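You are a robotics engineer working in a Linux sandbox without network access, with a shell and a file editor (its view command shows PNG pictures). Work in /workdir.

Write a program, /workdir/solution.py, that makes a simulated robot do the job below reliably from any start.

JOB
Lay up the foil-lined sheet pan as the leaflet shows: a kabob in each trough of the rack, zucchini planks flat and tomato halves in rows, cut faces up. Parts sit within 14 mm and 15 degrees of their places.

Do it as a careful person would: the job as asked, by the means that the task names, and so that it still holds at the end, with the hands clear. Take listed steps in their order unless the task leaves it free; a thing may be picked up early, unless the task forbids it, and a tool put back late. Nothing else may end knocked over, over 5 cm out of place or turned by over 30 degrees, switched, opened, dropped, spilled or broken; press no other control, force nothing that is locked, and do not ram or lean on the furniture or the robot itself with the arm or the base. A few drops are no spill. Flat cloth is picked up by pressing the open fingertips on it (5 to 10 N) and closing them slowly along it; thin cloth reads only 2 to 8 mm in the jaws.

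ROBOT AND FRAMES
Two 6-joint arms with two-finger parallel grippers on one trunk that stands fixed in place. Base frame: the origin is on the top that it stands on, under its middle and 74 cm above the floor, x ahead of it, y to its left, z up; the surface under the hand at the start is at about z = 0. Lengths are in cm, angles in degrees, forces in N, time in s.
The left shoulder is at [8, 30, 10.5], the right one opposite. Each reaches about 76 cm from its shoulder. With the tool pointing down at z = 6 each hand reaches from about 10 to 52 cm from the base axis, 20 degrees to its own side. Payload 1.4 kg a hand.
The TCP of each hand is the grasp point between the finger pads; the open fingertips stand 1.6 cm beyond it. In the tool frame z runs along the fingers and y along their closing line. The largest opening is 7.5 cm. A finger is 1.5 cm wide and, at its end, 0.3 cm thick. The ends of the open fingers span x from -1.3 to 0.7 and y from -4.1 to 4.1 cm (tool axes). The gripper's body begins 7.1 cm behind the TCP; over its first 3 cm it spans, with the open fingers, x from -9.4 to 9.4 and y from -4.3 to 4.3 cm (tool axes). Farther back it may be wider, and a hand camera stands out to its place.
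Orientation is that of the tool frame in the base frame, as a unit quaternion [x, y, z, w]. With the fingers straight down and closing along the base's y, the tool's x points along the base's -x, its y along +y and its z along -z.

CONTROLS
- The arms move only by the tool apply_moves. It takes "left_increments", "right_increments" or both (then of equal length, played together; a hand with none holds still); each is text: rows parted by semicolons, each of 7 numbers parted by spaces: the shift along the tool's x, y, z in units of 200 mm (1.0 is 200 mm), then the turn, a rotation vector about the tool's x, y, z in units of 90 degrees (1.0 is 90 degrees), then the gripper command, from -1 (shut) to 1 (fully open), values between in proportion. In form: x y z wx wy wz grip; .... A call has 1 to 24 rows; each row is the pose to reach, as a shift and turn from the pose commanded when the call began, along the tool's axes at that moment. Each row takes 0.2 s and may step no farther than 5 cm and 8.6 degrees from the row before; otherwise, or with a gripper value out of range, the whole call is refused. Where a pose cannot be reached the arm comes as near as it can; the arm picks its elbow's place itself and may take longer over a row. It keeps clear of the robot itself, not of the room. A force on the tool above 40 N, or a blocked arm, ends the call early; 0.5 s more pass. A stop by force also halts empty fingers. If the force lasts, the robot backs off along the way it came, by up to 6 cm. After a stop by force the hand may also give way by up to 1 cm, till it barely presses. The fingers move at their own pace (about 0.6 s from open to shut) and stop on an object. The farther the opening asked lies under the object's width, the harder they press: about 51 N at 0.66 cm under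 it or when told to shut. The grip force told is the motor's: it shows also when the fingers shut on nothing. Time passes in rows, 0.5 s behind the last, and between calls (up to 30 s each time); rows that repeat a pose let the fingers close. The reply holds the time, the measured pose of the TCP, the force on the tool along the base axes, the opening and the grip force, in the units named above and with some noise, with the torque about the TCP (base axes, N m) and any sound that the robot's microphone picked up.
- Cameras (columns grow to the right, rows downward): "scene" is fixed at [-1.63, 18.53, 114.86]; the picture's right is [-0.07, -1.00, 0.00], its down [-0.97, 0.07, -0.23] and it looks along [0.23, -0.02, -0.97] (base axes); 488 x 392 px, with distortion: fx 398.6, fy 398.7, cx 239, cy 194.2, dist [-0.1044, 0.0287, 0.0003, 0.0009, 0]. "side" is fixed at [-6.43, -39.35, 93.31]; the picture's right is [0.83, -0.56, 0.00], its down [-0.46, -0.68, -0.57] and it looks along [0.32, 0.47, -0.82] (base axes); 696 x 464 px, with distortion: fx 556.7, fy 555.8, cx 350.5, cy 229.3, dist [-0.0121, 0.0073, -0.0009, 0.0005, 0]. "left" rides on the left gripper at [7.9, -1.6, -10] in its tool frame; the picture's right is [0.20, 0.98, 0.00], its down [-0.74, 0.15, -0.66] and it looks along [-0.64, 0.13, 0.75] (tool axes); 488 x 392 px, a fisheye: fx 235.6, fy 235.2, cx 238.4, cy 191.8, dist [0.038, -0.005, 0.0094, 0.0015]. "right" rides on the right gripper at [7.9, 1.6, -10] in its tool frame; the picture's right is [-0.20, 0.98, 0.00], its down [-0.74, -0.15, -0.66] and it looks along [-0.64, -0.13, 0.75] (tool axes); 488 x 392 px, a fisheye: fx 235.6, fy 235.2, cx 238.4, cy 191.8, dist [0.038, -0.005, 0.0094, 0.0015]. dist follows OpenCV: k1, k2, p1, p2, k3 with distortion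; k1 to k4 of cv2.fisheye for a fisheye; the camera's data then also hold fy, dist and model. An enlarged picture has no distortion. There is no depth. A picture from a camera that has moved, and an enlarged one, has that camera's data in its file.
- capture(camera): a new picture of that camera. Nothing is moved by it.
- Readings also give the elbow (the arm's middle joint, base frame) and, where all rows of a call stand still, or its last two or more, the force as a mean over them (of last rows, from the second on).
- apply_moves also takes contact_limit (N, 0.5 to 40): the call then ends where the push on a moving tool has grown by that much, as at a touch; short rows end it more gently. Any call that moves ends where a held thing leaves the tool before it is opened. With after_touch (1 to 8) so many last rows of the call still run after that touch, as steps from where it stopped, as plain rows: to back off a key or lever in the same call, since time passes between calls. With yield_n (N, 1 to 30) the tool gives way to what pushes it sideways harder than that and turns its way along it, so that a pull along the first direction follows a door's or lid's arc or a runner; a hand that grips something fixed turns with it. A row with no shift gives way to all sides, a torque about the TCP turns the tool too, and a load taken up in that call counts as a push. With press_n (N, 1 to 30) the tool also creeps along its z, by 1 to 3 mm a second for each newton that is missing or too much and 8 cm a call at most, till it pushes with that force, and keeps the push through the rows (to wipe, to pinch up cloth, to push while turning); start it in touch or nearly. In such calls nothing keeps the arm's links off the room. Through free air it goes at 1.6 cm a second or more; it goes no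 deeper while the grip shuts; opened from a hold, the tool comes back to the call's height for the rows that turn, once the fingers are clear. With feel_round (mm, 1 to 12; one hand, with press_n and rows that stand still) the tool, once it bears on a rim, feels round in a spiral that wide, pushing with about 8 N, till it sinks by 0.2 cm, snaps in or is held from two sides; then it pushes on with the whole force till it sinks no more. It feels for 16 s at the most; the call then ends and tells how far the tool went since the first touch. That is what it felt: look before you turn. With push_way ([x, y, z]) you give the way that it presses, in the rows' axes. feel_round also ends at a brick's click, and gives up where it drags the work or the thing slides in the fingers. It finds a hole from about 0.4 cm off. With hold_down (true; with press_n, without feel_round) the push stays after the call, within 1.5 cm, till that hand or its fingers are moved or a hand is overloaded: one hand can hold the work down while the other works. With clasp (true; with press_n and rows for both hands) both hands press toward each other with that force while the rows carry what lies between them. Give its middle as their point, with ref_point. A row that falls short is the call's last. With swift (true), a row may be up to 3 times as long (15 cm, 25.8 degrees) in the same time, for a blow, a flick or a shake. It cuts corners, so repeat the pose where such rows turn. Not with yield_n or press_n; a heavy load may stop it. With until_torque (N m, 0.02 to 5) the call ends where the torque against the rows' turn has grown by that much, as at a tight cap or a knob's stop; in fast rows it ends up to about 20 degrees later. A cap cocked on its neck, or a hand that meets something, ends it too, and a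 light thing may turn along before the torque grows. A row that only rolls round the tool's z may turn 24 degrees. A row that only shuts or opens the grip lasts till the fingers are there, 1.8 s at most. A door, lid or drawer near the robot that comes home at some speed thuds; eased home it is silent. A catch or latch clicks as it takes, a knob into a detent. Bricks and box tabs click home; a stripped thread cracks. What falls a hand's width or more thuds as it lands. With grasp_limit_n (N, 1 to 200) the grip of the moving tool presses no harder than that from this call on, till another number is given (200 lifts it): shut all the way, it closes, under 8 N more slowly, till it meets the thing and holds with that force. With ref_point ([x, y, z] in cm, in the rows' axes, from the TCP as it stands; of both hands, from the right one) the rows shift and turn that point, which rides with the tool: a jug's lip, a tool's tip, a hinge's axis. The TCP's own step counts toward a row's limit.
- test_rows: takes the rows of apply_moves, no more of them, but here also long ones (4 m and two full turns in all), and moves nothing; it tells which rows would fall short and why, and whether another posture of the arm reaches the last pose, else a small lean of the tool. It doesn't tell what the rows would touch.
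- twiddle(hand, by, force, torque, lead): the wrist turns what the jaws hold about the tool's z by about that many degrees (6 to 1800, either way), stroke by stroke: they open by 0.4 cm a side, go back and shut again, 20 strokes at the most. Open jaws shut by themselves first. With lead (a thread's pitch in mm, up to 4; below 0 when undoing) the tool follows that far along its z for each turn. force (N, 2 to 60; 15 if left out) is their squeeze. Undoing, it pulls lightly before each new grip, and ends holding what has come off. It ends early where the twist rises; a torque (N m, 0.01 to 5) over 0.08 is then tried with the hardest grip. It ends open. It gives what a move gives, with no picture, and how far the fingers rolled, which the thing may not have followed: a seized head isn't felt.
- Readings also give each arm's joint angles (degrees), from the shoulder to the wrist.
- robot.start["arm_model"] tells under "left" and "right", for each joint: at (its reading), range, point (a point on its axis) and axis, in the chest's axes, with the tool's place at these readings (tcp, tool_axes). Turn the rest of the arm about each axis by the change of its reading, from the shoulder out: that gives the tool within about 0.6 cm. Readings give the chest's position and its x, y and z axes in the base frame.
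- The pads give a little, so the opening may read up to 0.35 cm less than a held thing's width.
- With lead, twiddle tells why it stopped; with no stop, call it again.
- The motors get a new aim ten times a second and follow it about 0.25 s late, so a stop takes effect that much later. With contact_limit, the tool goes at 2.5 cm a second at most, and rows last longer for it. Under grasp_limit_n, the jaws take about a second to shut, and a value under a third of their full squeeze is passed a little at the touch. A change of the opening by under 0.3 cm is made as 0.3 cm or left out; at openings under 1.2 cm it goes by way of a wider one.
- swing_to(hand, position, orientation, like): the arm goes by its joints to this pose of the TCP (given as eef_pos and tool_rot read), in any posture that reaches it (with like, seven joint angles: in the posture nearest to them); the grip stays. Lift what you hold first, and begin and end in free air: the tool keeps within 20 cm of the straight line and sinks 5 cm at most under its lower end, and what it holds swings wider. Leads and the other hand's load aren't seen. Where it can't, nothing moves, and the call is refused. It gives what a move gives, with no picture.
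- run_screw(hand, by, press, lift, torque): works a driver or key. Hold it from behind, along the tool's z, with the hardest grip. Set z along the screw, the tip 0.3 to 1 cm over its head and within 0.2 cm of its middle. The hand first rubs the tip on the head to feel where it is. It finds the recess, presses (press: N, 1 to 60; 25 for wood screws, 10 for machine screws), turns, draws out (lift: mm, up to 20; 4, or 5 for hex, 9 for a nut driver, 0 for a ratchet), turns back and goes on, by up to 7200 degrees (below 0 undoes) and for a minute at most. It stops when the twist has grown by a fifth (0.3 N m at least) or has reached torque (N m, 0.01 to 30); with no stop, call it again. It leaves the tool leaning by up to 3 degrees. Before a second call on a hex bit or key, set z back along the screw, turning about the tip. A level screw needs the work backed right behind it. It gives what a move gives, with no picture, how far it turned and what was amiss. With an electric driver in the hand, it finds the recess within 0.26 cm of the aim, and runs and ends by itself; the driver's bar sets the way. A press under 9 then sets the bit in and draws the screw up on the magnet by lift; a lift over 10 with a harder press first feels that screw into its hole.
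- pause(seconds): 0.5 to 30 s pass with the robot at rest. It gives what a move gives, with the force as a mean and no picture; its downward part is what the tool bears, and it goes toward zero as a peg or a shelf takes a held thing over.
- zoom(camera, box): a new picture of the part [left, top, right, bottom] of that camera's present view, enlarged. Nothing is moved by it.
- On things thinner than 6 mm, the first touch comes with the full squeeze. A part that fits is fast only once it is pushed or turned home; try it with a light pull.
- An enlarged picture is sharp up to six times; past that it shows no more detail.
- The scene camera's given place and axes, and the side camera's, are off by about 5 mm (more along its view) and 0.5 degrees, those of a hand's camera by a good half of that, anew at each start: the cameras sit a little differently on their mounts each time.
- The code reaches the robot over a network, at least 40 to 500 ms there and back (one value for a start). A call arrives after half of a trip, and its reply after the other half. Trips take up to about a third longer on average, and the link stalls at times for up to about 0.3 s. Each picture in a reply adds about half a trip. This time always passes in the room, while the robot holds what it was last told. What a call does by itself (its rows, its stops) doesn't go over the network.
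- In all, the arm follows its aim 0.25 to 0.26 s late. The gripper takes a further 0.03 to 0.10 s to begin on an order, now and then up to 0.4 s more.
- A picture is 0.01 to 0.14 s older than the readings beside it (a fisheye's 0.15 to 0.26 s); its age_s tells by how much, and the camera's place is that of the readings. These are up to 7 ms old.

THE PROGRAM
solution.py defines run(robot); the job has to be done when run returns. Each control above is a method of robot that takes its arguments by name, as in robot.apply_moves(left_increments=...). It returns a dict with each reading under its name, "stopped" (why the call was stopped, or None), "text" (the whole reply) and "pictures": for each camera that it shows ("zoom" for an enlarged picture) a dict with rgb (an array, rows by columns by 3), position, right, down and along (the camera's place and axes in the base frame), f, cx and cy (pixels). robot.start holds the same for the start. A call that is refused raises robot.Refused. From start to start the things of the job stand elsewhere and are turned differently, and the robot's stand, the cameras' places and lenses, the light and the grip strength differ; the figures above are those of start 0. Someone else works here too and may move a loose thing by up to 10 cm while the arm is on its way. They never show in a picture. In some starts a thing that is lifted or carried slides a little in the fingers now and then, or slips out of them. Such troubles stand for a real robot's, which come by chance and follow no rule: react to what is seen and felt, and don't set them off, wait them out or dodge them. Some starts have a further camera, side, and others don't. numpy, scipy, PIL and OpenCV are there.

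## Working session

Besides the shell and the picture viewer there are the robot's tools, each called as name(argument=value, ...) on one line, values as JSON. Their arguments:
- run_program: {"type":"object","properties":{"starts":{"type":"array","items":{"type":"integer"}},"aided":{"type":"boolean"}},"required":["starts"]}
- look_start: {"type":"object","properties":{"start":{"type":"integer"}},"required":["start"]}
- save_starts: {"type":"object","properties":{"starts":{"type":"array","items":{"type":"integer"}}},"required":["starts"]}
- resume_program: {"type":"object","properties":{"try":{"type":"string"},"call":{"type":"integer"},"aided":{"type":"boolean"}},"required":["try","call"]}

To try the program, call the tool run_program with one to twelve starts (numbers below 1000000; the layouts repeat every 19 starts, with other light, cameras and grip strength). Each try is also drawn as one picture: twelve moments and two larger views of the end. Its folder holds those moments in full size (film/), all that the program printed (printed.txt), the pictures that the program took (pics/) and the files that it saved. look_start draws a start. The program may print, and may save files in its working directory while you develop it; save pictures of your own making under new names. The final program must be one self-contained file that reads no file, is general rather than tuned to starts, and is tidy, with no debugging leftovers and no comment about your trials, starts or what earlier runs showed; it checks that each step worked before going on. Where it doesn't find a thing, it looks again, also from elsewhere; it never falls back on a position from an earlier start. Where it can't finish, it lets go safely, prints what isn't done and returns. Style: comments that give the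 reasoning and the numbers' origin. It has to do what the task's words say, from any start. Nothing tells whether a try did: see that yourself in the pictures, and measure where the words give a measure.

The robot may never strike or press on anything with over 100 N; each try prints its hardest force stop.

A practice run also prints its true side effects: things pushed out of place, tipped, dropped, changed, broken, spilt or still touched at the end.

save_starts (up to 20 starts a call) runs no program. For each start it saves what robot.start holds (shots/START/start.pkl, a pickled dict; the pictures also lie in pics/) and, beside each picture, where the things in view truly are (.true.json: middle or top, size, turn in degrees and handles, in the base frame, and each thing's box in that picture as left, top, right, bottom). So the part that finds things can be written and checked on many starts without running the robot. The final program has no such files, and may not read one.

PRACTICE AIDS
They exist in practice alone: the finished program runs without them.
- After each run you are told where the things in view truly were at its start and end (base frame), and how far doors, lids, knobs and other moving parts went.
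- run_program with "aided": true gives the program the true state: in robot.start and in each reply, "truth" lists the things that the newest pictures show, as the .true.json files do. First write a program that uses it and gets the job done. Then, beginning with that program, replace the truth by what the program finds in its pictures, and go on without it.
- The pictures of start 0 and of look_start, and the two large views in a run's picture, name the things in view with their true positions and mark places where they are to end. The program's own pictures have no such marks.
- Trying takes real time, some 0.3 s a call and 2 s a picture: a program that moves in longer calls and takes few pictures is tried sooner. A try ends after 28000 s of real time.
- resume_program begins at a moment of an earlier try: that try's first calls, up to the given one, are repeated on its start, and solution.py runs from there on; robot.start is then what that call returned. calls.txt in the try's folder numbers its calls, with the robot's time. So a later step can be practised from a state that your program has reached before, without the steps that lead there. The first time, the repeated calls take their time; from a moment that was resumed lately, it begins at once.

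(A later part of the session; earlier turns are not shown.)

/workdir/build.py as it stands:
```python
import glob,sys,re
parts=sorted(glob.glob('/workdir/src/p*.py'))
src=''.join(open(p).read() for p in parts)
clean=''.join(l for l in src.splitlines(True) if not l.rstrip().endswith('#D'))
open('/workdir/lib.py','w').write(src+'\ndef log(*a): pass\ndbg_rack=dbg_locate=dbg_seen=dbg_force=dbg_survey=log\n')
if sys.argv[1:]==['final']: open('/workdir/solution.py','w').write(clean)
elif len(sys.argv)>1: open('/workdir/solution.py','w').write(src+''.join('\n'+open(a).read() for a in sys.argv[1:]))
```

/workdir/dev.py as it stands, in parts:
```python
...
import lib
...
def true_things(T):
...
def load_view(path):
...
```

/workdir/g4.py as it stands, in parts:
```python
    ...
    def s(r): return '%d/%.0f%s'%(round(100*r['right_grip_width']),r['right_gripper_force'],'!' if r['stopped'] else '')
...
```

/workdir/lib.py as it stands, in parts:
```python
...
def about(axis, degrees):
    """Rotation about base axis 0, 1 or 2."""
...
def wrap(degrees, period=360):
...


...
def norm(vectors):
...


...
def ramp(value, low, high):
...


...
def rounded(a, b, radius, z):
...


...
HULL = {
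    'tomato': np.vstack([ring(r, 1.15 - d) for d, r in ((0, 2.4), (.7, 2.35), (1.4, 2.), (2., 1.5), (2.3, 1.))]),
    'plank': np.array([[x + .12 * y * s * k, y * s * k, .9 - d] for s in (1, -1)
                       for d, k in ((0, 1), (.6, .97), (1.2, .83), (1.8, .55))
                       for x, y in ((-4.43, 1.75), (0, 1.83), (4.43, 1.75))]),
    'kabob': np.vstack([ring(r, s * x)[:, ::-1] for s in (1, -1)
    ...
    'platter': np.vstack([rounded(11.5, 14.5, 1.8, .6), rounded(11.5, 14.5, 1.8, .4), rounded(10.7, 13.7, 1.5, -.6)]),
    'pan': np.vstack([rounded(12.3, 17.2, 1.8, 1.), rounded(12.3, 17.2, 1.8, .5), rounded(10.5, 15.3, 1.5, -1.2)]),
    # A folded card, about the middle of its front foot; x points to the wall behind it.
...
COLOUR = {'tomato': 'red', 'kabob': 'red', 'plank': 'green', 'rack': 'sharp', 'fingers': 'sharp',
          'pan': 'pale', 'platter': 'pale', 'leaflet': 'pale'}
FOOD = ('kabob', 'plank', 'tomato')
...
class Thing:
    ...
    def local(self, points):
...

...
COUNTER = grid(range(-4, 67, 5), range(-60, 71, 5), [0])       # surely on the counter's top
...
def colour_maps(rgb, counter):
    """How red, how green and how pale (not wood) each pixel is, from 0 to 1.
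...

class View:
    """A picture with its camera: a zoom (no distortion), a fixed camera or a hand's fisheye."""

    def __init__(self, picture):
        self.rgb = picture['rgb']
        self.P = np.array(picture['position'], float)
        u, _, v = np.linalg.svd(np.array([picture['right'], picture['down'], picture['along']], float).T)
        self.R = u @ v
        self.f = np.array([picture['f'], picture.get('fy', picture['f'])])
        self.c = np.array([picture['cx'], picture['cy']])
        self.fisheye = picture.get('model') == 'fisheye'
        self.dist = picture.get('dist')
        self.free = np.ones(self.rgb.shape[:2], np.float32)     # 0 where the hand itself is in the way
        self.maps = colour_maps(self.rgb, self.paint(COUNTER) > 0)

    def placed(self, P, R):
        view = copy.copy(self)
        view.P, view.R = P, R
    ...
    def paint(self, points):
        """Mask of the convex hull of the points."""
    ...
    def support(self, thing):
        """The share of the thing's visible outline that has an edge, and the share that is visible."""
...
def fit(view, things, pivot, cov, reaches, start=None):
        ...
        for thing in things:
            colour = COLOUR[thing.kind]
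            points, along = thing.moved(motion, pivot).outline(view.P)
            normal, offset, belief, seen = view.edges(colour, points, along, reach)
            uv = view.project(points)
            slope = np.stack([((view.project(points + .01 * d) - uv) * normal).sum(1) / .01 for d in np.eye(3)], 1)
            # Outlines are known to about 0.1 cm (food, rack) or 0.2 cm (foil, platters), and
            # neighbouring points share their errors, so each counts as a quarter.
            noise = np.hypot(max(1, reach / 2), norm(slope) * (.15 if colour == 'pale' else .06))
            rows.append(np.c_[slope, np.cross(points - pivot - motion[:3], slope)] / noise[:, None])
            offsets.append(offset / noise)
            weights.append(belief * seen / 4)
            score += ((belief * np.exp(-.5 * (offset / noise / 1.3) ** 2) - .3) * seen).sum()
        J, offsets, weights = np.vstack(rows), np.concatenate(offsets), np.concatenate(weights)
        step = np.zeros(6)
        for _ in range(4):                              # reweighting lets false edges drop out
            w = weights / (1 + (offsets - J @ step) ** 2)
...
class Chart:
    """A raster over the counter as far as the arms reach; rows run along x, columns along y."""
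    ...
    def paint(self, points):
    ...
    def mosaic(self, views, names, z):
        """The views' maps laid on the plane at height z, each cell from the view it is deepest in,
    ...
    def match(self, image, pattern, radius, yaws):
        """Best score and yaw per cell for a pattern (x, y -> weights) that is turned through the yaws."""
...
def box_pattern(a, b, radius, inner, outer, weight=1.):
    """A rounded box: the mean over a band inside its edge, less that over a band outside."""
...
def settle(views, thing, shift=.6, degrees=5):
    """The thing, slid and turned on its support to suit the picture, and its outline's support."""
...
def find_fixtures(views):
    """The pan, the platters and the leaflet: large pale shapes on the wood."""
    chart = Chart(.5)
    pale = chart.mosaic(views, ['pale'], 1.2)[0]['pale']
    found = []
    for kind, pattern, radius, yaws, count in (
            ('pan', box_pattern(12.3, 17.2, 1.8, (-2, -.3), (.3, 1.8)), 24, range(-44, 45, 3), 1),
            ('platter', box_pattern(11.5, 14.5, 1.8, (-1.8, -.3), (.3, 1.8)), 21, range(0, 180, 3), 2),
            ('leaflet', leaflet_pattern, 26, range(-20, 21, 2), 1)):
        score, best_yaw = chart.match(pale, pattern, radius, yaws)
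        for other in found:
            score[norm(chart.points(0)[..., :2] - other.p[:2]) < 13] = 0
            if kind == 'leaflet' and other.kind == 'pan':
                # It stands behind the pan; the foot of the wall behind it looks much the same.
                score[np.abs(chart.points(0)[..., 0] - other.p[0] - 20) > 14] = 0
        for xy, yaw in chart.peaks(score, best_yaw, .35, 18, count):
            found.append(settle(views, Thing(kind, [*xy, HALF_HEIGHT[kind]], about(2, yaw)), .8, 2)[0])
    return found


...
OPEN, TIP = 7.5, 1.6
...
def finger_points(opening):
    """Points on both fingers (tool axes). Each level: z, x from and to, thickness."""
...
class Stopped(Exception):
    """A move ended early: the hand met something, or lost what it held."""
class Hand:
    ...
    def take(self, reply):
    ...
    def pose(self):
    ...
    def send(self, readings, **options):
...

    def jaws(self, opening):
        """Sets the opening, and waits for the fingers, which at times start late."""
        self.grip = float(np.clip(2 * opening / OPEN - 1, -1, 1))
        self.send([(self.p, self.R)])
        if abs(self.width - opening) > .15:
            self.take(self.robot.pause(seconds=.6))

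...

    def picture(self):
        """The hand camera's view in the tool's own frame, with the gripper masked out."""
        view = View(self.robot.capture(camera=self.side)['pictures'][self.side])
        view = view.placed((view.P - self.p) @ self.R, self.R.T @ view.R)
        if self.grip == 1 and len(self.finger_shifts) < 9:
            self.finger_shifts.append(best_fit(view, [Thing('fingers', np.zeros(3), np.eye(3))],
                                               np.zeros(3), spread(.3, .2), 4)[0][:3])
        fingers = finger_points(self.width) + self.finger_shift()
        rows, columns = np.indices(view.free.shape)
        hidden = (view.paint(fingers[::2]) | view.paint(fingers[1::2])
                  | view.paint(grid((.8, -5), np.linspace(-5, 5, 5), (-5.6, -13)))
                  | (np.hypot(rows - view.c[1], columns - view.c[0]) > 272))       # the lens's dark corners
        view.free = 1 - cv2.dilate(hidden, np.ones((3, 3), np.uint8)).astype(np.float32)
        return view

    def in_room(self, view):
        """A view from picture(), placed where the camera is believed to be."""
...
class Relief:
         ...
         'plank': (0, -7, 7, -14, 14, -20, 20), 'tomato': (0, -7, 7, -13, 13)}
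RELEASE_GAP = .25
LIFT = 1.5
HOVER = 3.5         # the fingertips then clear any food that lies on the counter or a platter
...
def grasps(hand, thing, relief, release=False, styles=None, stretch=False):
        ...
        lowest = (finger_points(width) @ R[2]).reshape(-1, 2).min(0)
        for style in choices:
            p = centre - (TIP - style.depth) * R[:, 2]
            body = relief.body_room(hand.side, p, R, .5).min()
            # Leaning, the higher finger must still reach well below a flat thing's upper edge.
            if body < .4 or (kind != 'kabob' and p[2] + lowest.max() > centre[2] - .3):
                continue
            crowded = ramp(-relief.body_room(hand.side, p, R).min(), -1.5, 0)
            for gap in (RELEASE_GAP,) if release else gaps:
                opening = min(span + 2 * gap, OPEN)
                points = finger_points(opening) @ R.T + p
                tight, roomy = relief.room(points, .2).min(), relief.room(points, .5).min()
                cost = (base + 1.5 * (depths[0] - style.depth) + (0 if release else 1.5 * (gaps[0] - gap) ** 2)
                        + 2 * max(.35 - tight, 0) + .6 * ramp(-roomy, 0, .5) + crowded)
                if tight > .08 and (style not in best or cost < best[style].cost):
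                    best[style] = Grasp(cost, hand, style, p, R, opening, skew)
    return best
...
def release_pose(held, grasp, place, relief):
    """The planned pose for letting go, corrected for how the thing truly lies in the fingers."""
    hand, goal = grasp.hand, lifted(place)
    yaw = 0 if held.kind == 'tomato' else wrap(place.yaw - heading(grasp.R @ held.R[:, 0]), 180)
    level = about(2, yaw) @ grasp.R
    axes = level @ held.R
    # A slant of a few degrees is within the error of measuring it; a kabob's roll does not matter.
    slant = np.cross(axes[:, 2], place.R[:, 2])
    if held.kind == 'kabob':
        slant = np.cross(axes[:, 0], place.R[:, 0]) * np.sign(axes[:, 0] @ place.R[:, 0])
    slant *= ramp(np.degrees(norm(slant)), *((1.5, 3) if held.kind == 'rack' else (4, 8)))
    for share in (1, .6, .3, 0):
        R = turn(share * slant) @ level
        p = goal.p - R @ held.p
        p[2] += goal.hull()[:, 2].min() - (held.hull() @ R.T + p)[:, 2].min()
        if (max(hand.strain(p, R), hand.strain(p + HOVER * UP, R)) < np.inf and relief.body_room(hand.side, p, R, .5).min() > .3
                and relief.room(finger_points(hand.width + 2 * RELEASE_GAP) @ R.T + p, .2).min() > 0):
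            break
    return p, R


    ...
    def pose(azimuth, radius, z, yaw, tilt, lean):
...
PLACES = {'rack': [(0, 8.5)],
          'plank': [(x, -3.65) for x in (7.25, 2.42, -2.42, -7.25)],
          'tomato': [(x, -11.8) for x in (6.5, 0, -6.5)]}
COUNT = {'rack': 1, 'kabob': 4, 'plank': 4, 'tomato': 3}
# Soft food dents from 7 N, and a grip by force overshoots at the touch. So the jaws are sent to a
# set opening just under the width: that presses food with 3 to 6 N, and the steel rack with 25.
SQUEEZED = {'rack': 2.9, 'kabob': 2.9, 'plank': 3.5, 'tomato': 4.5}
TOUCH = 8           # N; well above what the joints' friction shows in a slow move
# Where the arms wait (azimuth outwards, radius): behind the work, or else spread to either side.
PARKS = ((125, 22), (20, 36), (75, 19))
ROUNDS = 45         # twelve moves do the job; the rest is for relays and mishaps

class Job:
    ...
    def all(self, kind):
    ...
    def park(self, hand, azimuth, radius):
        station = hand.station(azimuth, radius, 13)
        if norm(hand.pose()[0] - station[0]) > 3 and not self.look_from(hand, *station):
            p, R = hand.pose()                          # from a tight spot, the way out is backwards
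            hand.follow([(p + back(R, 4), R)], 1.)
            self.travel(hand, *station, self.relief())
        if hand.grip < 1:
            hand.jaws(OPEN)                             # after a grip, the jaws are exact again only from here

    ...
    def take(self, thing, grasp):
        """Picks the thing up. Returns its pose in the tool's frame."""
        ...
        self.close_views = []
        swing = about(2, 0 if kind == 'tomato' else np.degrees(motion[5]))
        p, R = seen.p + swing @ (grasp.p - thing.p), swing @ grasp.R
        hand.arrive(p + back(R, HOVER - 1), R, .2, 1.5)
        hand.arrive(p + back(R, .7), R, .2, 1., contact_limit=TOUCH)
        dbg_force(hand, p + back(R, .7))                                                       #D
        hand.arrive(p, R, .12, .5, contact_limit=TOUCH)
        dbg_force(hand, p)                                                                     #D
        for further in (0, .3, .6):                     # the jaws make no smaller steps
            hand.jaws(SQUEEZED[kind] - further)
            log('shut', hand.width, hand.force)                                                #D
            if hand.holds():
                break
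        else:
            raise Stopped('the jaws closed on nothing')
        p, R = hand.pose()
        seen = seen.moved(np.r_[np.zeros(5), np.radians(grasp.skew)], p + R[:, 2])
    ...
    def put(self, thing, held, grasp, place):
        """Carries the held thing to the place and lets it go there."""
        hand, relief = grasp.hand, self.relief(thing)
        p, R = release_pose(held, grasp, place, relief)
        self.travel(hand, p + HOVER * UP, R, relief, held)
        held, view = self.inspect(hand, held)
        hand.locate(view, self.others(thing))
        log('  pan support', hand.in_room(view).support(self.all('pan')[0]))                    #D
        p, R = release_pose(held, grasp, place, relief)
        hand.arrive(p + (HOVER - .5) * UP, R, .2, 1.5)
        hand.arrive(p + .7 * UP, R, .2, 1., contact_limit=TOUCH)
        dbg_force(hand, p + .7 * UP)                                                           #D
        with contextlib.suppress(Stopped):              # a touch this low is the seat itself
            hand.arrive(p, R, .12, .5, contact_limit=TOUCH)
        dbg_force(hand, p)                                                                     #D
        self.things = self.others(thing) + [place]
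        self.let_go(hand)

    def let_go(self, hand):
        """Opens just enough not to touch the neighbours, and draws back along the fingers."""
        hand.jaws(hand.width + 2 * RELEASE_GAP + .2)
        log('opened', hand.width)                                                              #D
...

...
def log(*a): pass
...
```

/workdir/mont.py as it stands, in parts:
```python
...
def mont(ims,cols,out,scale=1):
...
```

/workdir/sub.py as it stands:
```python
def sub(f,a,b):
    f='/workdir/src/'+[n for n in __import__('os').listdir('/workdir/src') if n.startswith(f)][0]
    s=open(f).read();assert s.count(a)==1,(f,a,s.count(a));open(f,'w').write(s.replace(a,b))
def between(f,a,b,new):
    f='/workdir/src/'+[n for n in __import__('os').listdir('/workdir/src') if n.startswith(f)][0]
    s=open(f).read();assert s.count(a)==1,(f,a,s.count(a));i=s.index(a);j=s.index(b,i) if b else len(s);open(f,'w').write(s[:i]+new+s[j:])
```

```bash
cd /workdir
cat > p1.py <<'E'
from dev import *
# collect survey view sets: (run, call, views, truth)
def surveys(run):
    rec=pickle.load(open(f'{run}/rec.pkl','rb'));T=pickle.load(open(f'{run}/truth.pkl','rb'))
    zs=sorted(int(os.path.basename(f)[:3+os.path.basename(f)[3].isdigit()]) for f in glob.glob(f'{run}/pics/*_zoom.png'))
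    return rec,T,zs
if __name__=='__main__':
  for run in sorted(glob.glob('runs/011*')+glob.glob('runs/020*')):
    rec,T,zs=surveys(run);print(run,len(rec),zs[:16],[r[0] for r in rec][:4],sorted(T)[:16])
E
python3 p1.py; cat runs/020_start1/pics/007_zoom.json | head -c 600
```

```text
runs/011_start0 6 [6, 7, 8, 9, 10, 11, 12, 43, 44, 45, 46, 47, 48, 49, 76, 77] [10, 38, 64, 95] [1, 2, 3, 4, 5, 6, 7, 8, 9, 10, 11, 12, 13, 14, 15, 16]
runs/011_start14 16 [6, 7, 8, 9, 10, 11, 12, 40, 41, 42, 43, 44, 45, 46, 73, 74] [10, 37, 65, 97] [1, 2, 3, 4, 5, 6, 7, 8, 9, 10, 11, 12, 13, 14, 15, 16]
runs/011_start6 15 [6, 7, 8, 9, 10, 11, 13, 43, 44, 45, 46, 47, 48, 49, 80, 81] [10, 38, 67, 96] [1, 2, 3, 4, 5, 6, 7, 8, 9, 10, 11, 12, 13, 14, 15, 16]
runs/020_start1 23 [7, 8, 9, 10, 11, 12, 13, 44, 45, 46, 47, 48, 49, 50, 78, 79] [11, 39, 67, 99] [1, 2, 3, 4, 5, 6, 7, 8, 9, 10, 11, 12, 13, 14, 15, 16]
runs/020_start3 46 [7, 8, 9, 10, 11, 12, 13, 43, 44, 45, 46, 47, 48, 49, 81, 82] [11, 37, 67, 91] [1, 2, 3, 4, 5, 6, 7, 8, 9, 10, 11, 12, 13, 14, 15, 16]
runs/020_start4 20 [7, 8, 9, 10, 11, 12, 13, 44, 45, 46, 47, 48, 49, 50, 73, 74] [11, 39, 63, 93] [1, 2, 3, 4, 5, 6, 7, 8, 9, 10, 11, 12, 13, 14, 15, 16]
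{"position": [3.57, 28.4, 107.16], "right": [-0.5299, -0.8481, 0.0], "down": [-0.7978, 0.4985, -0.3391], "along": [0.2876, -0.1797, -0.9407], "f": 655.3, "cx": 11.1, "cy": 204.1, "age_s": 0.05}
```

```bash
cd /workdir && cat > p1.py <<'E'
from dev import *
def groups(run):
    zs=sorted((int(os.path.basename(f).split('_')[0]),f) for f in glob.glob(f'{run}/pics/*_zoom.png'))
    G=[]
    for n,f in zs:
        if G and n-G[-1][-1][0]<=2: G[-1].append((n,f))
        else: G.append([(n,f)])
    return [[f for _,f in g] for g in G if len(g)>=6]
def surveys(run):
    rec=pickle.load(open(f'{run}/rec.pkl','rb'));T=pickle.load(open(f'{run}/truth.pkl','rb'))
    for g,r in zip(groups(run),rec):
        truth=[]
        for n in range(r[0]-7,r[0]+1):
            for t in T.get(n,[]):
                if not any(s['name']==t['name'] and norm(np.array(s['centre'])-t['centre'])<.5 for s in truth): truth.append(t)
        yield g,[Thing(*t) for t in r[1]],true_things(truth)
def rgbmosaic(views,ch,z):
    for v in views:
        for i,c in enumerate('bgr'): v.maps[c]=v.rgb[...,2-i].astype(np.float32)
    m=ch.mosaic(views,'bgr',z)[0];return np.dstack([m[c] for c in 'bgr']).astype(np.uint8)
if __name__=='__main__':
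  ims=[]
  for run in sorted(glob.glob('runs/011*')+glob.glob('runs/020*')):
    S=list(surveys(run));g,found,truth=S[min(len(S)-1,12)]
    views=[load_view(f) for f in g[:6]];pan=[t for t in truth if t.kind=='pan'][0]
    ch=Chart(.09,pan.p[:2]-(16,22),pan.p[:2]+(16,22));im=rgbmosaic(views,ch,2.2)
    ims.append(im[::-1,::-1])
  mont(ims,3,'v/m.png')
E
python3 p1.py
```

```text
(no output)
```

View /workdir/v/m.png

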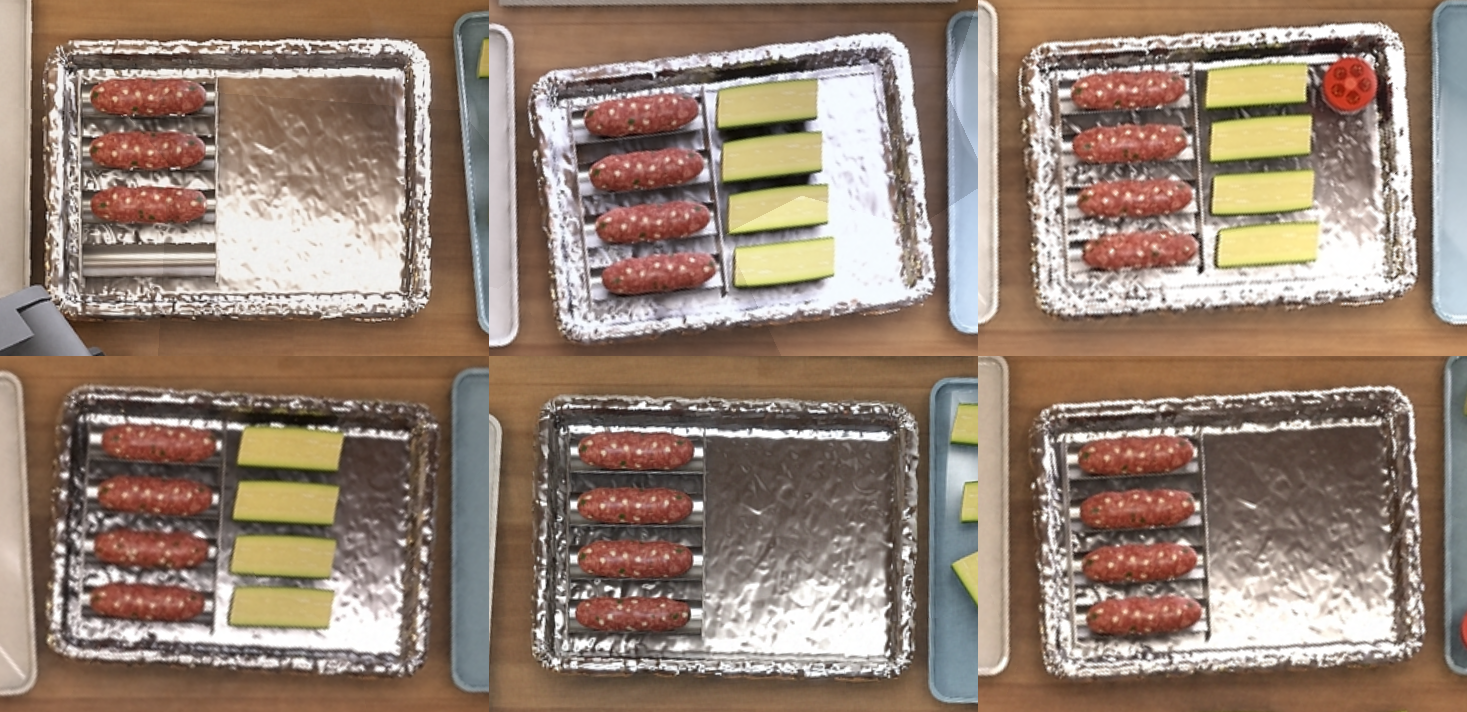

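```bash
cd /workdir && cat > p2.py <<'E'
from p1 import *
import sys
def frame(found,truth):
    # rigid 2D map truth->scene from food
    A,B=[],[]
    for t in truth:
        if t.kind in FOOD:
            c=[f for f in found if f.kind==t.kind and norm((f.p-t.p)[:2])<2]
            if c: A.append(t.p[:2]);B.append(c[0].p[:2])
    A,B=np.array(A),np.array(B);a,b=A.mean(0),B.mean(0);za,zb=(A-a)@[1,1j],(B-b)@[1,1j]
    m=(zb@za.conj())/(za@za.conj())
    def f(t):
        z=m*((t.p[:2]-a)@[1,1j]);return Thing(t.kind,[z.real+b[0],z.imag+b[1],t.p[2]],about(2,np.degrees(np.angle(m)))@t.R)
    return f,abs(m)
DATA=[]
if __name__=='__main__':
  for run in sorted(glob.glob('runs/011*')+glob.glob('runs/020*')):
    S=list(surveys(run))
    for g,found,truth in S[::3][:8]:
        f,scale=frame(found,truth)
        pan=[f(t) for t in truth if t.kind=='pan'];rack=[f(t) for t in truth if t.kind=='rack']
        if not pan or not rack: continue
        fp=[t for t in found if t.kind=='pan'][0];fr=[t for t in found if t.kind=='rack'][0]
        DATA.append((run,g,[(t.kind,t.p,t.R) for t in map(f,truth)]))
        print(run[5:],'scale %.3f'%scale,'pan',(fp.p-pan[0].p)[:2],'%.1f'%wrap(fp.yaw-pan[0].yaw,180),'rack',(fr.p-rack[0].p)[:2],'%.1f'%wrap(fr.yaw-rack[0].yaw,180),'rack in pan',pan[0].local(rack[0].p)[:2])
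  pickle.dump(DATA,open('pandata.pkl','wb'))
E
python3 p2.py
```

```text
011_start0 scale 1.004 pan [ 0.31 -0.29] -0.3 rack [-0.12  0.01] -0.3 rack in pan [-9.07 32.28]
011_start0 scale 1.004 pan [ 0.32 -0.31] -0.3 rack [-0.11 -0.11] -0.4 rack in pan [0.24 8.03]
011_start14 scale 0.995 pan [ 0.35 -0.22] 0.1 rack [0.2  0.07] -0.5 rack in pan [-2.7 31.4]
011_start14 scale 0.995 pan [ 0.35 -0.24] 0.1 rack [ 0.06 -0.09] 0.0 rack in pan [0.11 7.69]
011_start14 scale 0.995 pan [ 0.34 -0.25] 0.1 rack [ 0.04 -0.08] 0.0 rack in pan [0.11 7.69]
011_start14 scale 0.995 pan [ 0.33 -0.19] 0.2 rack [ 0.02 -0.03] -0.0 rack in pan [0.11 7.69]
011_start14 scale 0.994 pan [ 0.35 -0.2 ] 0.2 rack [ 0.06 -0.  ] 0.2 rack in pan [0.11 7.69]
011_start14 scale 0.997 pan [ 0.33 -0.23] 0.0 rack [ 0.05 -0.  ] 0.2 rack in pan [0.11 7.71]
011_start6 scale 0.998 pan [ 0.18 -0.26] 0.4 rack [ 0.03 -0.04] -0.2 rack in pan [-3.84 31.7 ]
011_start6 scale 0.998 pan [ 0.36 -0.39] 0.5 rack [-0.03 -0.2 ] 0.4 rack in pan [0.42 7.98]
011_start6 scale 0.999 pan [ 0.37 -0.39] 0.5 rack [-0.01 -0.18] 0.4 rack in pan [0.42 7.98]
011_start6 scale 0.998 pan [ 0.4  -0.34] 0.5 rack [ 0.07 -0.15] 0.6 rack in pan [0.42 7.97]
011_start6 scale 0.996 pan [ 0.35 -0.33] 0.4 rack [ 0.03 -0.09] 0.4 rack in pan [0.42 7.96]
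020_start1 scale 0.998 pan [ 0.45 -0.22] -0.0 rack [-0.03 -0.04] -0.3 rack in pan [-8.67 30.01]
020_start1 scale 0.998 pan [ 0.5  -0.23] 0.0 rack [-0.06 -0.03] 0.1 rack in pan [0.27 8.21]
020_start1 scale 0.998 pan [ 0.49 -0.22] 0.0 rack [ 0.01 -0.05] -0.2 rack in pan [0.27 8.21]
020_start1 scale 0.998 pan [ 0.53 -0.2 ] -0.1 rack [ 0.1  -0.06] 0.2 rack in pan [0.27 8.21]
020_start1 scale 0.998 pan [ 0.52 -0.21] -0.1 rack [ 0.1  -0.04] -0.1 rack in pan [0.27 8.21]
020_start1 scale 0.996 pan [ -1.51 -25.39] -1.0 rack [0.09 0.01] 0.1 rack in pan [0.27 8.19]
020_start1 scale 0.997 pan [ 0.52 -0.16] -0.6 rack [ 0.09 -0.01] 0.5 rack in pan [0.27 8.2 ]
020_start1 scale 0.998 pan [ 0.21 -0.23] -0.6 rack [0.07 0.02] 0.5 rack in pan [0.27 8.21]
020_start3 scale 1.001 pan [ 0.28 -0.23] 0.2 rack [0.05 0.  ] -0.2 rack in pan [-9.99 32.78]
020_start3 scale 1.001 pan [ 0.27 -0.28] 0.2 rack [-0.04 -0.06] -0.2 rack in pan [0.06 7.91]
020_start3 scale 1.001 pan [ 0.3  -0.23] 0.1 rack [-0.02 -0.05] -0.3 rack in pan [0.06 7.91]
020_start3 scale 1.001 pan [ 0.31 -0.18] 0.1 rack [-0.01 -0.04] -0.3 rack in pan [0.06 7.91]
020_start3 scale 1.000 pan [ 0.31 -0.21] 0.1 rack [0.07 0.01] 0.4 rack in pan [0.06 7.9 ]
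020_start3 scale 1.000 pan [ 0.31 -0.17] 0.1 rack [ 0.02 -0.06] -0.3 rack in pan [0.06 7.9 ]
020_start3 scale 1.000 pan [ 0.31 -0.2 ] 0.1 rack [ 0.01 -0.01] -0.2 rack in pan [0.06 7.9 ]
020_start3 scale 1.000 pan [ 0.31 -0.2 ] 0.1 rack [ 0.02 -0.02] -0.3 rack in pan [0.06 7.9 ]
020_start4 scale 0.998 pan [ 0.18 -0.27] 0.1 rack [-0.11  0.02] -0.1 rack in pan [-2.85 31.43]
020_start4 scale 0.998 pan [ 0.18 -0.26] 0.1 rack [-0.05 -0.07] -0.0 rack in pan [0.12 8.09]
020_start4 scale 0.998 pan [ 0.18 -0.22] 0.1 rack [-0.07 -0.04] -0.1 rack in pan [0.12 8.09]
020_start4 scale 1.000 pan [ 0.23 -0.31] -0.1 rack [ 0.01 -0.12] -0.2 rack in pan [0.12 8.1 ]
020_start4 scale 1.000 pan [ 0.25 -0.32] -0.1 rack [ 0.03 -0.13] -0.3 rack in pan [0.12 8.11]
020_start4 scale 1.000 pan [ 0.24 -0.31] -0.2 rack [ 0.01 -0.08] -0.3 rack in pan [0.12 8.1 ]
020_start4 scale 1.000 pan [ 0.21 -0.26] -0.1 rack [-0.   -0.07] -0.2 rack in pan [0.12 8.11]
```

```bash
cd /workdir && cat > p3.py <<'E'
from p1 import *
D=pickle.load(open('pandata.pkl','rb'))
def glitter(light,s=1.5):
    gx,gy=cv2.Sobel(light,-1,1,0)/8,cv2.Sobel(light,-1,0,1)/8
    a,b,c=(cv2.GaussianBlur(m,(0,0),s) for m in (gx*gx,gx*gy,gy*gy))
    return np.sqrt(np.maximum((a+c)/2-np.hypot((a-c)/2,b),0))
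if __name__=='__main__':
  ims=[];last=None
  for run,g,truth in D[::-1]:
    if run==last: continue
    last=run;views=[load_view(f) for f in g[:6]];pan=[Thing(*t) for t in truth if t[0]=='pan'][0]
    for v in views: v.maps['g']=glitter(v.maps['light'])
    ch=Chart(.2,pan.p[:2]-(25,48),pan.p[:2]+(30,48));m=ch.mosaic(views,['g','pale'],2.2)[0]
    im=np.dstack([m['pale']*255,np.clip(m['g']/.06,0,1)*255,np.clip(m['g']/.06,0,1)*255]).astype(np.uint8)
    ims.append(im[::-1,::-1])
  mont(ims,3,'v/m.png')
E
python3 p3.py
```

```text
(no output)
```

View /workdir/v/m.png

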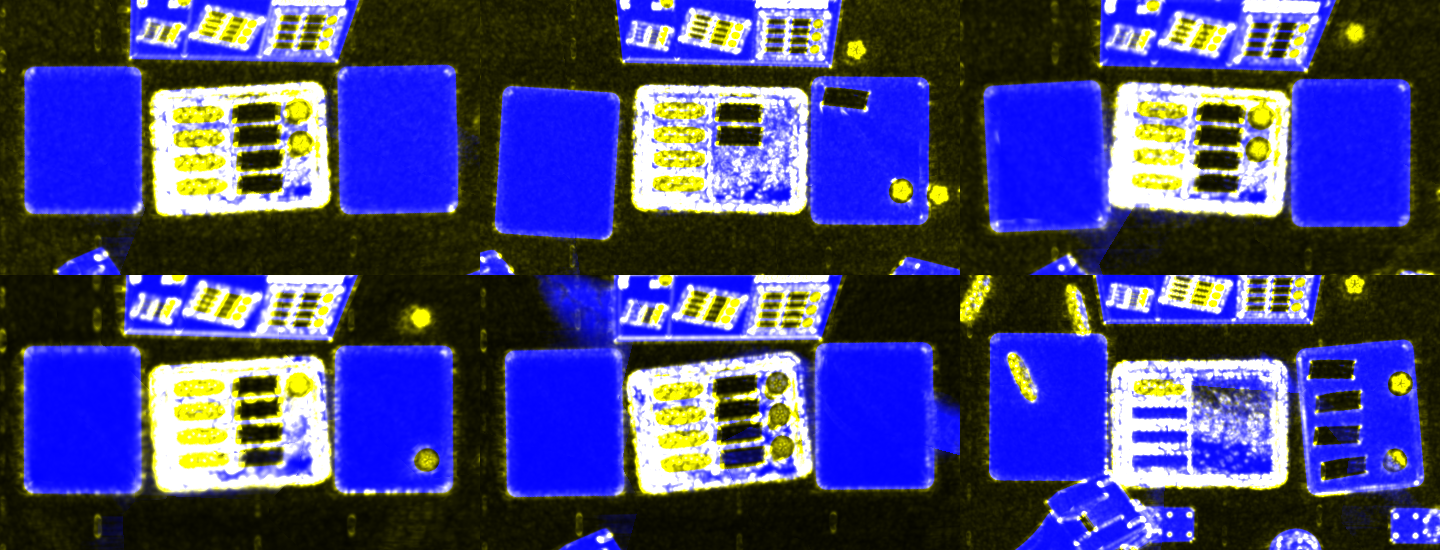

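```bash
cd /workdir && cat > p4.py <<'E'
from p3 import *
import lib
S=[];seen={}
for run,g,truth in D:
    seen[run]=seen.get(run,0)+1
    if seen[run] in (1,2,5): S.append((run,[load_view(f) for f in g[:6]],[Thing(*t) for t in truth if t[0]=='pan'][0]))
lib.COLOUR['pan']='foil'
H0=HULL['pan'].copy()
def hull(d,low=.5): return np.vstack([rounded(12.3+d,17.2+d,1.8,1.),rounded(12.3+d,17.2+d,1.8,low),rounded(10.5,15.3,1.5,-1.2)])
for name,fn in (('pale',lambda m:m['pale']),('g1.5',lambda m:ramp(glitter(m['light'],1.5),.015,.05)),('g1',lambda m:ramp(glitter(m['light'],1.),.012,.04)),
   ('g1.5e',lambda m:cv2.erode(ramp(glitter(m['light'],1.5),.015,.05),np.ones((3,3)))),('g1.5e5',lambda m:cv2.erode(ramp(glitter(m['light'],1.5),.015,.05),np.ones((5,5))))):
  for _,views,_ in S:
    for v in views: v.maps['foil']=fn(v.maps).astype(np.float32)
  for d,low in ((0,.5),(.15,.5),(.3,.5),(0,.99),(.15,.99),(.15,0)):
    lib.HULL['pan']=hull(d,low);E=[]
    for run,views,pan in S:
        t,s=settle(views,Thing('pan',pan.p+[.3,-.3,0],pan.R),.8,2);E.append([*(t.p-pan.p)[:2],wrap(t.yaw-pan.yaw,180),s])
    E=np.array(E);print(name,d,low,E.mean(0),E.std(0),'min support %.2f'%E[:,3].min())
E
python3 p4.py
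```

```text
pale 0 0.5 [ 0.33 -0.28 -0.03  0.58] [0.1  0.05 0.25 0.1 ] min support 0.39
pale 0.15 0.5 [ 0.25 -0.24  0.08  0.63] [0.06 0.1  0.3  0.11] min support 0.41
pale 0.3 0.5 [ 0.17 -0.27  0.22  0.58] [0.07 0.2  0.38 0.1 ] min support 0.40
pale 0 0.99 [ 0.29 -0.29 -0.26  0.56] [0.12 0.04 0.31 0.1 ] min support 0.40
pale 0.15 0.99 [ 0.21 -0.19  0.08  0.62] [0.07 0.06 0.31 0.12] min support 0.41
pale 0.15 0 [ 0.27 -0.23  0.13  0.63] [0.06 0.09 0.32 0.11] min support 0.43
g1.5 0 0.5 [ 0.2  -0.04 -0.05  0.45] [0.3  0.36 0.74 0.03] min support 0.40
g1.5 0.15 0.5 [ 0.17 -0.09  0.14  0.57] [0.16 0.18 0.44 0.06] min support 0.45
g1.5 0.3 0.5 [ 0.14 -0.11  0.14  0.69] [0.05 0.06 0.35 0.05] min support 0.58
g1.5 0 0.99 [ 0.34 -0.04  0.16  0.45] [0.34 0.36 0.65 0.03] min support 0.40
g1.5 0.15 0.99 [ 0.16 -0.07  0.14  0.54] [0.2  0.18 0.7  0.05] min support 0.44
g1.5 0.15 0 [ 0.2  -0.13  0.11  0.61] [0.13 0.15 0.43 0.07] min support 0.47
g1 0 0.5 [ 0.14 -0.11  0.04  0.5 ] [0.25 0.24 0.55 0.05] min support 0.42
g1 0.15 0.5 [ 0.17 -0.1   0.16  0.64] [0.11 0.09 0.5  0.07] min support 0.48
g1 0.3 0.5 [ 0.14 -0.11  0.07  0.72] [0.05 0.06 0.36 0.05] min support 0.57
g1 0 0.99 [ 0.3  -0.1   0.06  0.48] [0.26 0.27 0.83 0.04] min support 0.42
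g1 0.15 0.99 [ 0.15 -0.09  0.17  0.61] [0.14 0.11 0.68 0.06] min support 0.49
g1 0.15 0 [ 0.22 -0.15  0.12  0.67] [0.08 0.08 0.61 0.07] min support 0.50
g1.5e 0 0.5 [ 0.19 -0.1   0.25  0.62] [0.11 0.13 0.44 0.09] min support 0.45
g1.5e 0.15 0.5 [ 0.14 -0.08  0.2   0.7 ] [0.05 0.05 0.41 0.07] min support 0.56
g1.5e 0.3 0.5 [ 0.11 -0.08  0.14  0.66] [0.09 0.04 0.34 0.1 ] min support 0.42
g1.5e 0 0.99 [ 0.16 -0.09  0.25  0.59] [0.14 0.12 0.55 0.08] min support 0.44
g1.5e 0.15 0.99 [ 0.1  -0.08  0.19  0.69] [0.05 0.04 0.39 0.07] min support 0.55
g1.5e 0.15 0 [ 0.18 -0.11  0.15  0.7 ] [0.06 0.06 0.34 0.07] min support 0.55
g1.5e5 0 0.5 [ 0.12 -0.09  0.18  0.68] [0.05 0.05 0.34 0.08] min support 0.52
g1.5e5 0.15 0.5 [ 0.11 -0.13  0.09  0.61] [0.08 0.07 0.44 0.09] min support 0.40
g1.5e5 0.3 0.5 [ 0.16 -0.2  -0.11  0.48] [0.24 0.24 0.6  0.09] min support 0.35
g1.5e5 0 0.99 [ 0.07 -0.08  0.2   0.69] [0.04 0.05 0.34 0.08] min support 0.55
g1.5e5 0.15 0.99 [ 0.06 -0.07  0.08  0.63] [0.07 0.06 0.32 0.08] min support 0.43
g1.5e5 0.15 0 [ 0.14 -0.14  0.1   0.58] [0.12 0.06 0.45 0.09] min support 0.38
```

```bash
cd /workdir && cat > p5.py <<'E'
from p3 import *
ims=[]
for run,ks in (('020_start1',(1,3,14)),('020_start3',(3,12,-1)),('020_start4',(2,11,25))):
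    F=sorted(glob.glob(f'runs/{run}/pics/*_left.png'))[1:]+sorted(glob.glob(f'runs/{run}/pics/*_right.png'))[1:]
    F=[f for f in F if load_view(f).P[2]>5 and abs(load_view(f).P[1])<25][:30]
    for k in ks:
        v=load_view(F[k%len(F)]);g=cv2.erode(ramp(glitter(v.maps['light']),.015,.05),np.ones((5,5)))
        im=v.rgb[...,::-1].copy();ims.append(np.hstack([im,(np.dstack([v.maps['pale'],g,g])*255).astype(np.uint8)]))
mont(ims,3,'v/m.png',.55)
E
python3 p5.py
```

```text
(no output)
```

View /workdir/v/m.png

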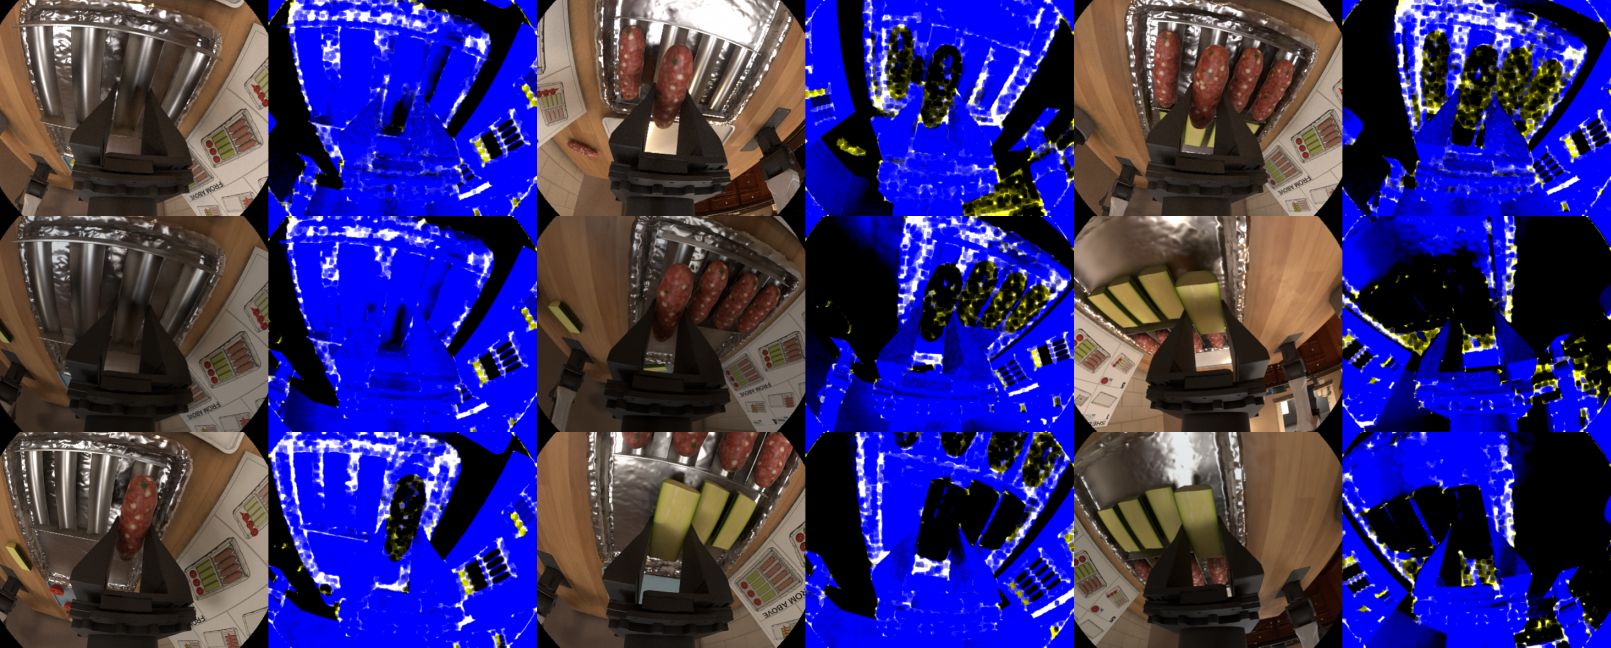

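```bash
cd /workdir && cat > /tmp/e.py <<'E'
import sys;sys.path.insert(0,'/workdir')
from sub import *
sub('p1',"""    'pan': np.vstack([rounded(12.3, 17.2, 1.8, 1.), rounded(12.3, 17.2, 1.8, .5), rounded(10.5, 15.3, 1.5, -1.2)]),""",
"""    'pan': np.vstack([rounded(12.3, 17.2, 1.8, 1.), rounded(10.5, 15.3, 1.5, -1.2)]),""")
sub('p1',"""          'pan': 'pale', 'platter'""","""          'pan': 'foil', 'platter'""")
sub('p2',"""class View:
""",'''def glitter(light):
    """How strongly the brightness changes in every direction at once, from 0 to 1.

    The foil mirrors the room's colours, but its crumpled rim always glitters (0.05 and more),
    while wood, platters and straight edges stay under 0.015.
    """
    dx, dy = cv2.Sobel(light, -1, 1, 0) / 8, cv2.Sobel(light, -1, 0, 1) / 8
    a, b, c = (cv2.GaussianBlur(product, (0, 0), 1.5) for product in (dx * dx, dx * dy, dy * dy))
    least = np.sqrt(np.maximum((a + c) / 2 - np.hypot((a - c) / 2, b), 0))
    return cv2.erode(ramp(least, .015, .05), np.ones((5, 5)))           # takes back the blur's spread


class View:
''')
sub('p2',"""        self.maps = colour_maps(self.rgb, self.paint(COUNTER) > 0)
""","""        self.maps = colour_maps(self.rgb, self.paint(COUNTER) > 0)
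        # From near by, the crinkles are too coarse to glitter everywhere.
        self.maps['foil'] = np.maximum(glitter(self.maps['light']), self.maps['pale'] * self.fisheye)
""")
sub('p2',"(.15 if colour == 'pale' else .06)","(.15 if colour in ('pale', 'foil') else .06)")
sub('p3','''    """The pan, the platters and the leaflet: large pale shapes on the wood."""
    chart = Chart(.5)
    pale = chart.mosaic(views, ['pale'], 1.2)[0]['pale']
''','''    """The pan by its glittering rim; the platters and the leaflet as large pale shapes on the wood."""
    chart = Chart(.5)
    maps = chart.mosaic(views, ['pale', 'foil'], 1.5)[0]
''')
sub('p3',"chart.match(pale, pattern, radius, yaws)","chart.match(maps[COLOUR[kind]], pattern, radius, yaws)")
sub('p3',"('pan', box_pattern(12.3, 17.2, 1.8, (-2, -.3), (.3, 1.8)), 24,","('pan', box_pattern(12.3, 17.2, 1.8, (-1.6, -.2), (.4, 1.8)), 24,")
between('p4','    def jaws(self, opening):','    def picture(self):','''    def jaws(self, opening, limit=200):
        """Sets the opening and the most force, and waits for the fingers, which at times start late."""
        self.grip = float(np.clip(2 * opening / OPEN - 1, -1, 1))
        with contextlib.suppress(Stopped):              # a soft thing that gives way may be told as lost
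            self.send([(self.p, self.R)], grasp_limit_n=limit)
        if abs(self.width - opening) > .15:
            self.take(self.robot.pause(seconds=.6))

    def holds(self):
        """Whether the jaws press on something; empty, they read under 0.6 N."""
        for _ in range(2):
            if self.force > .9:
                return True
            self.take(self.robot.pause(seconds=.5))
        return self.force > .9

''')
between('p6','# Soft food dents from 7 N','TOUCH = 8','''# The grip's force (N) and least opening. Soft food dents from 7 N, and the jaws pass a low limit
# at the touch; an opening 0.6 cm under the width bounds that, and still lets a loss be felt.
SQUEEZE = {'rack': (30, 2.6), 'kabob': (5, 2.5), 'plank': (5, 3.1), 'tomato': (2, 4.2)}
''')
between('p6','        for further in (0, .3, .6):','        p, R = hand.pose()\n        seen = seen.moved','''        limit, least = SQUEEZE[kind]
        for harder, further in ((0, 0), (1, 0), (1, .4)):
            hand.jaws(least - further, limit + harder)
            log('shut', hand.width, hand.force)                                                #D
            if hand.holds():
                break
        else:
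            raise Stopped('the jaws closed on nothing')
''')
sub('p6',"""        log('  pan support', hand.in_room(view).support(self.all('pan')[0]))                    #D
""","""        log('  pan support', np.array(hand.in_room(view).support(self.all('pan')[0])))          #D
""")
sub('p6',"(7.25, 2.42, -2.42, -7.25)","(7.4, 2.47, -2.47, -7.4)")
sub('p6',"ROUNDS = 45 ","ROUNDS = 60 ")
sub('p5',"for gap in (RELEASE_GAP,) if release else gaps:","for gap in (.05,) if release else gaps:       # opening, a finger may brush a neighbour")
sub('p5',"finger_points(hand.width + 2 * RELEASE_GAP)","finger_points(hand.width + .1)")
sub('p5',"RELEASE_GAP = .25\n","")
sub('p6',"hand.jaws(hand.width + 2 * RELEASE_GAP + .2)","hand.jaws(hand.width + .7)")
E
python3 /tmp/e.py && python3 build.py && cat > p6.py <<'E'
from p1 import *
D=pickle.load(open('pandata.pkl','rb'))
for run,g,truth in D[::2]:
    views=[load_view(f) for f in g[:6]];T=[Thing(*t) for t in truth]
    F=find_fixtures(views);o=[]
    for f in F:
        c=[t for t in T if t.kind==f.kind and norm((t.p-f.p)[:2])<3]
        o.append('%s %s'%(f.kind[:3],np.r_[(f.p-c[0].p)[:2],wrap(f.yaw-c[0].yaw,180)].round(1) if c else '?%s'%f.p[:2].round()))
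    print(run[5:],*o)
E
python3 p6.py; (python3 -u c6.py 8 5 4 > o1.txt 2>&1 &)
```

```text
011_start0 pan [ 0.1 -0.1 -0.3] pla ?[ 27. -13.] pla [-0.4  0.3  0.2] lea ?[47. 18.]
011_start14 pan [ 0.1 -0.   0.7] pla ?[37. 40.] pla ?[ 39. -24.] lea ?[54.  8.]
011_start14 pan [ 0.1 -0.   0.7] pla ?[37. 40.] pla ?[ 39. -24.] lea ?[54.  8.]
011_start14 pan [0.1 0.  0.7] pla ?[37. 40.] pla ?[ 39. -24.] lea ?[54.  8.]
011_start6 pan [ 0.1 -0.   0.7] pla ?[ 40. -33.] pla ?[39. 30.] lea ?[57.  0.]
011_start6 pan [ 0.1 -0.1  0.7] pla ?[39. 30.] pla ?[ 40. -33.] lea ?[57.  0.]
011_start6 pan [ 0.1 -0.1  0.6] pla ?[39. 30.] pla ?[ 40. -33.] lea ?[57.  0.]
020_start1 pan [ 0.1 -0.1 -0.2] pla ?[ 34. -24.] pla [-0.3  0.3 -0.1] lea ?[52.  6.]
020_start1 pan [ 0.1 -0.1 -0.3] pla ?[ 34. -24.] pla [-0.2  0.3 -0.2] lea ?[52.  6.]
020_start1 pan [ 0.   0.  -0.1] pla ?[ 34. -24.] pla [-0.4  0.4 -0.1] lea ?[52.  6.]
020_start1 pan [ 0.1  0.  -0.7] pla ?[ 34. -24.] pla [-0.2  0.4 -0.3] lea ?[52.  6.]
020_start3 pan [-0.  -0.2  0.1] pla ?[37. 31.] pla ?[ 39. -33.] lea ?[57. -4.]
020_start3 pan [ 0.  -0.1  0.1] pla ?[37. 31.] pla ?[ 39. -33.] lea ?[57. -4.]
020_start3 pan [ 0.  -0.1  0.1] pla ?[37. 31.] pla ?[ 39. -33.] lea ?[57. -4.]
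020_start3 pan [ 0.  -0.1  0.1] pla ?[37. 31.] pla ?[ 39. -33.] lea ?[57. -4.]
020_start4 pan [ 0.1 -0.   0.1] pla ?[39. 34.] pla ?[ 39. -29.] lea ?[56.  4.]
020_start4 pan [ 0.1 -0.1  0.1] pla ?[39. 34.] pla ?[ 39. -28.] lea ?[56.  4.]
020_start4 pan [ 0.1 -0.1  0.1] pla ?[39. 34.] pla ?[ 39. -29.] lea ?[56.  4.]
```

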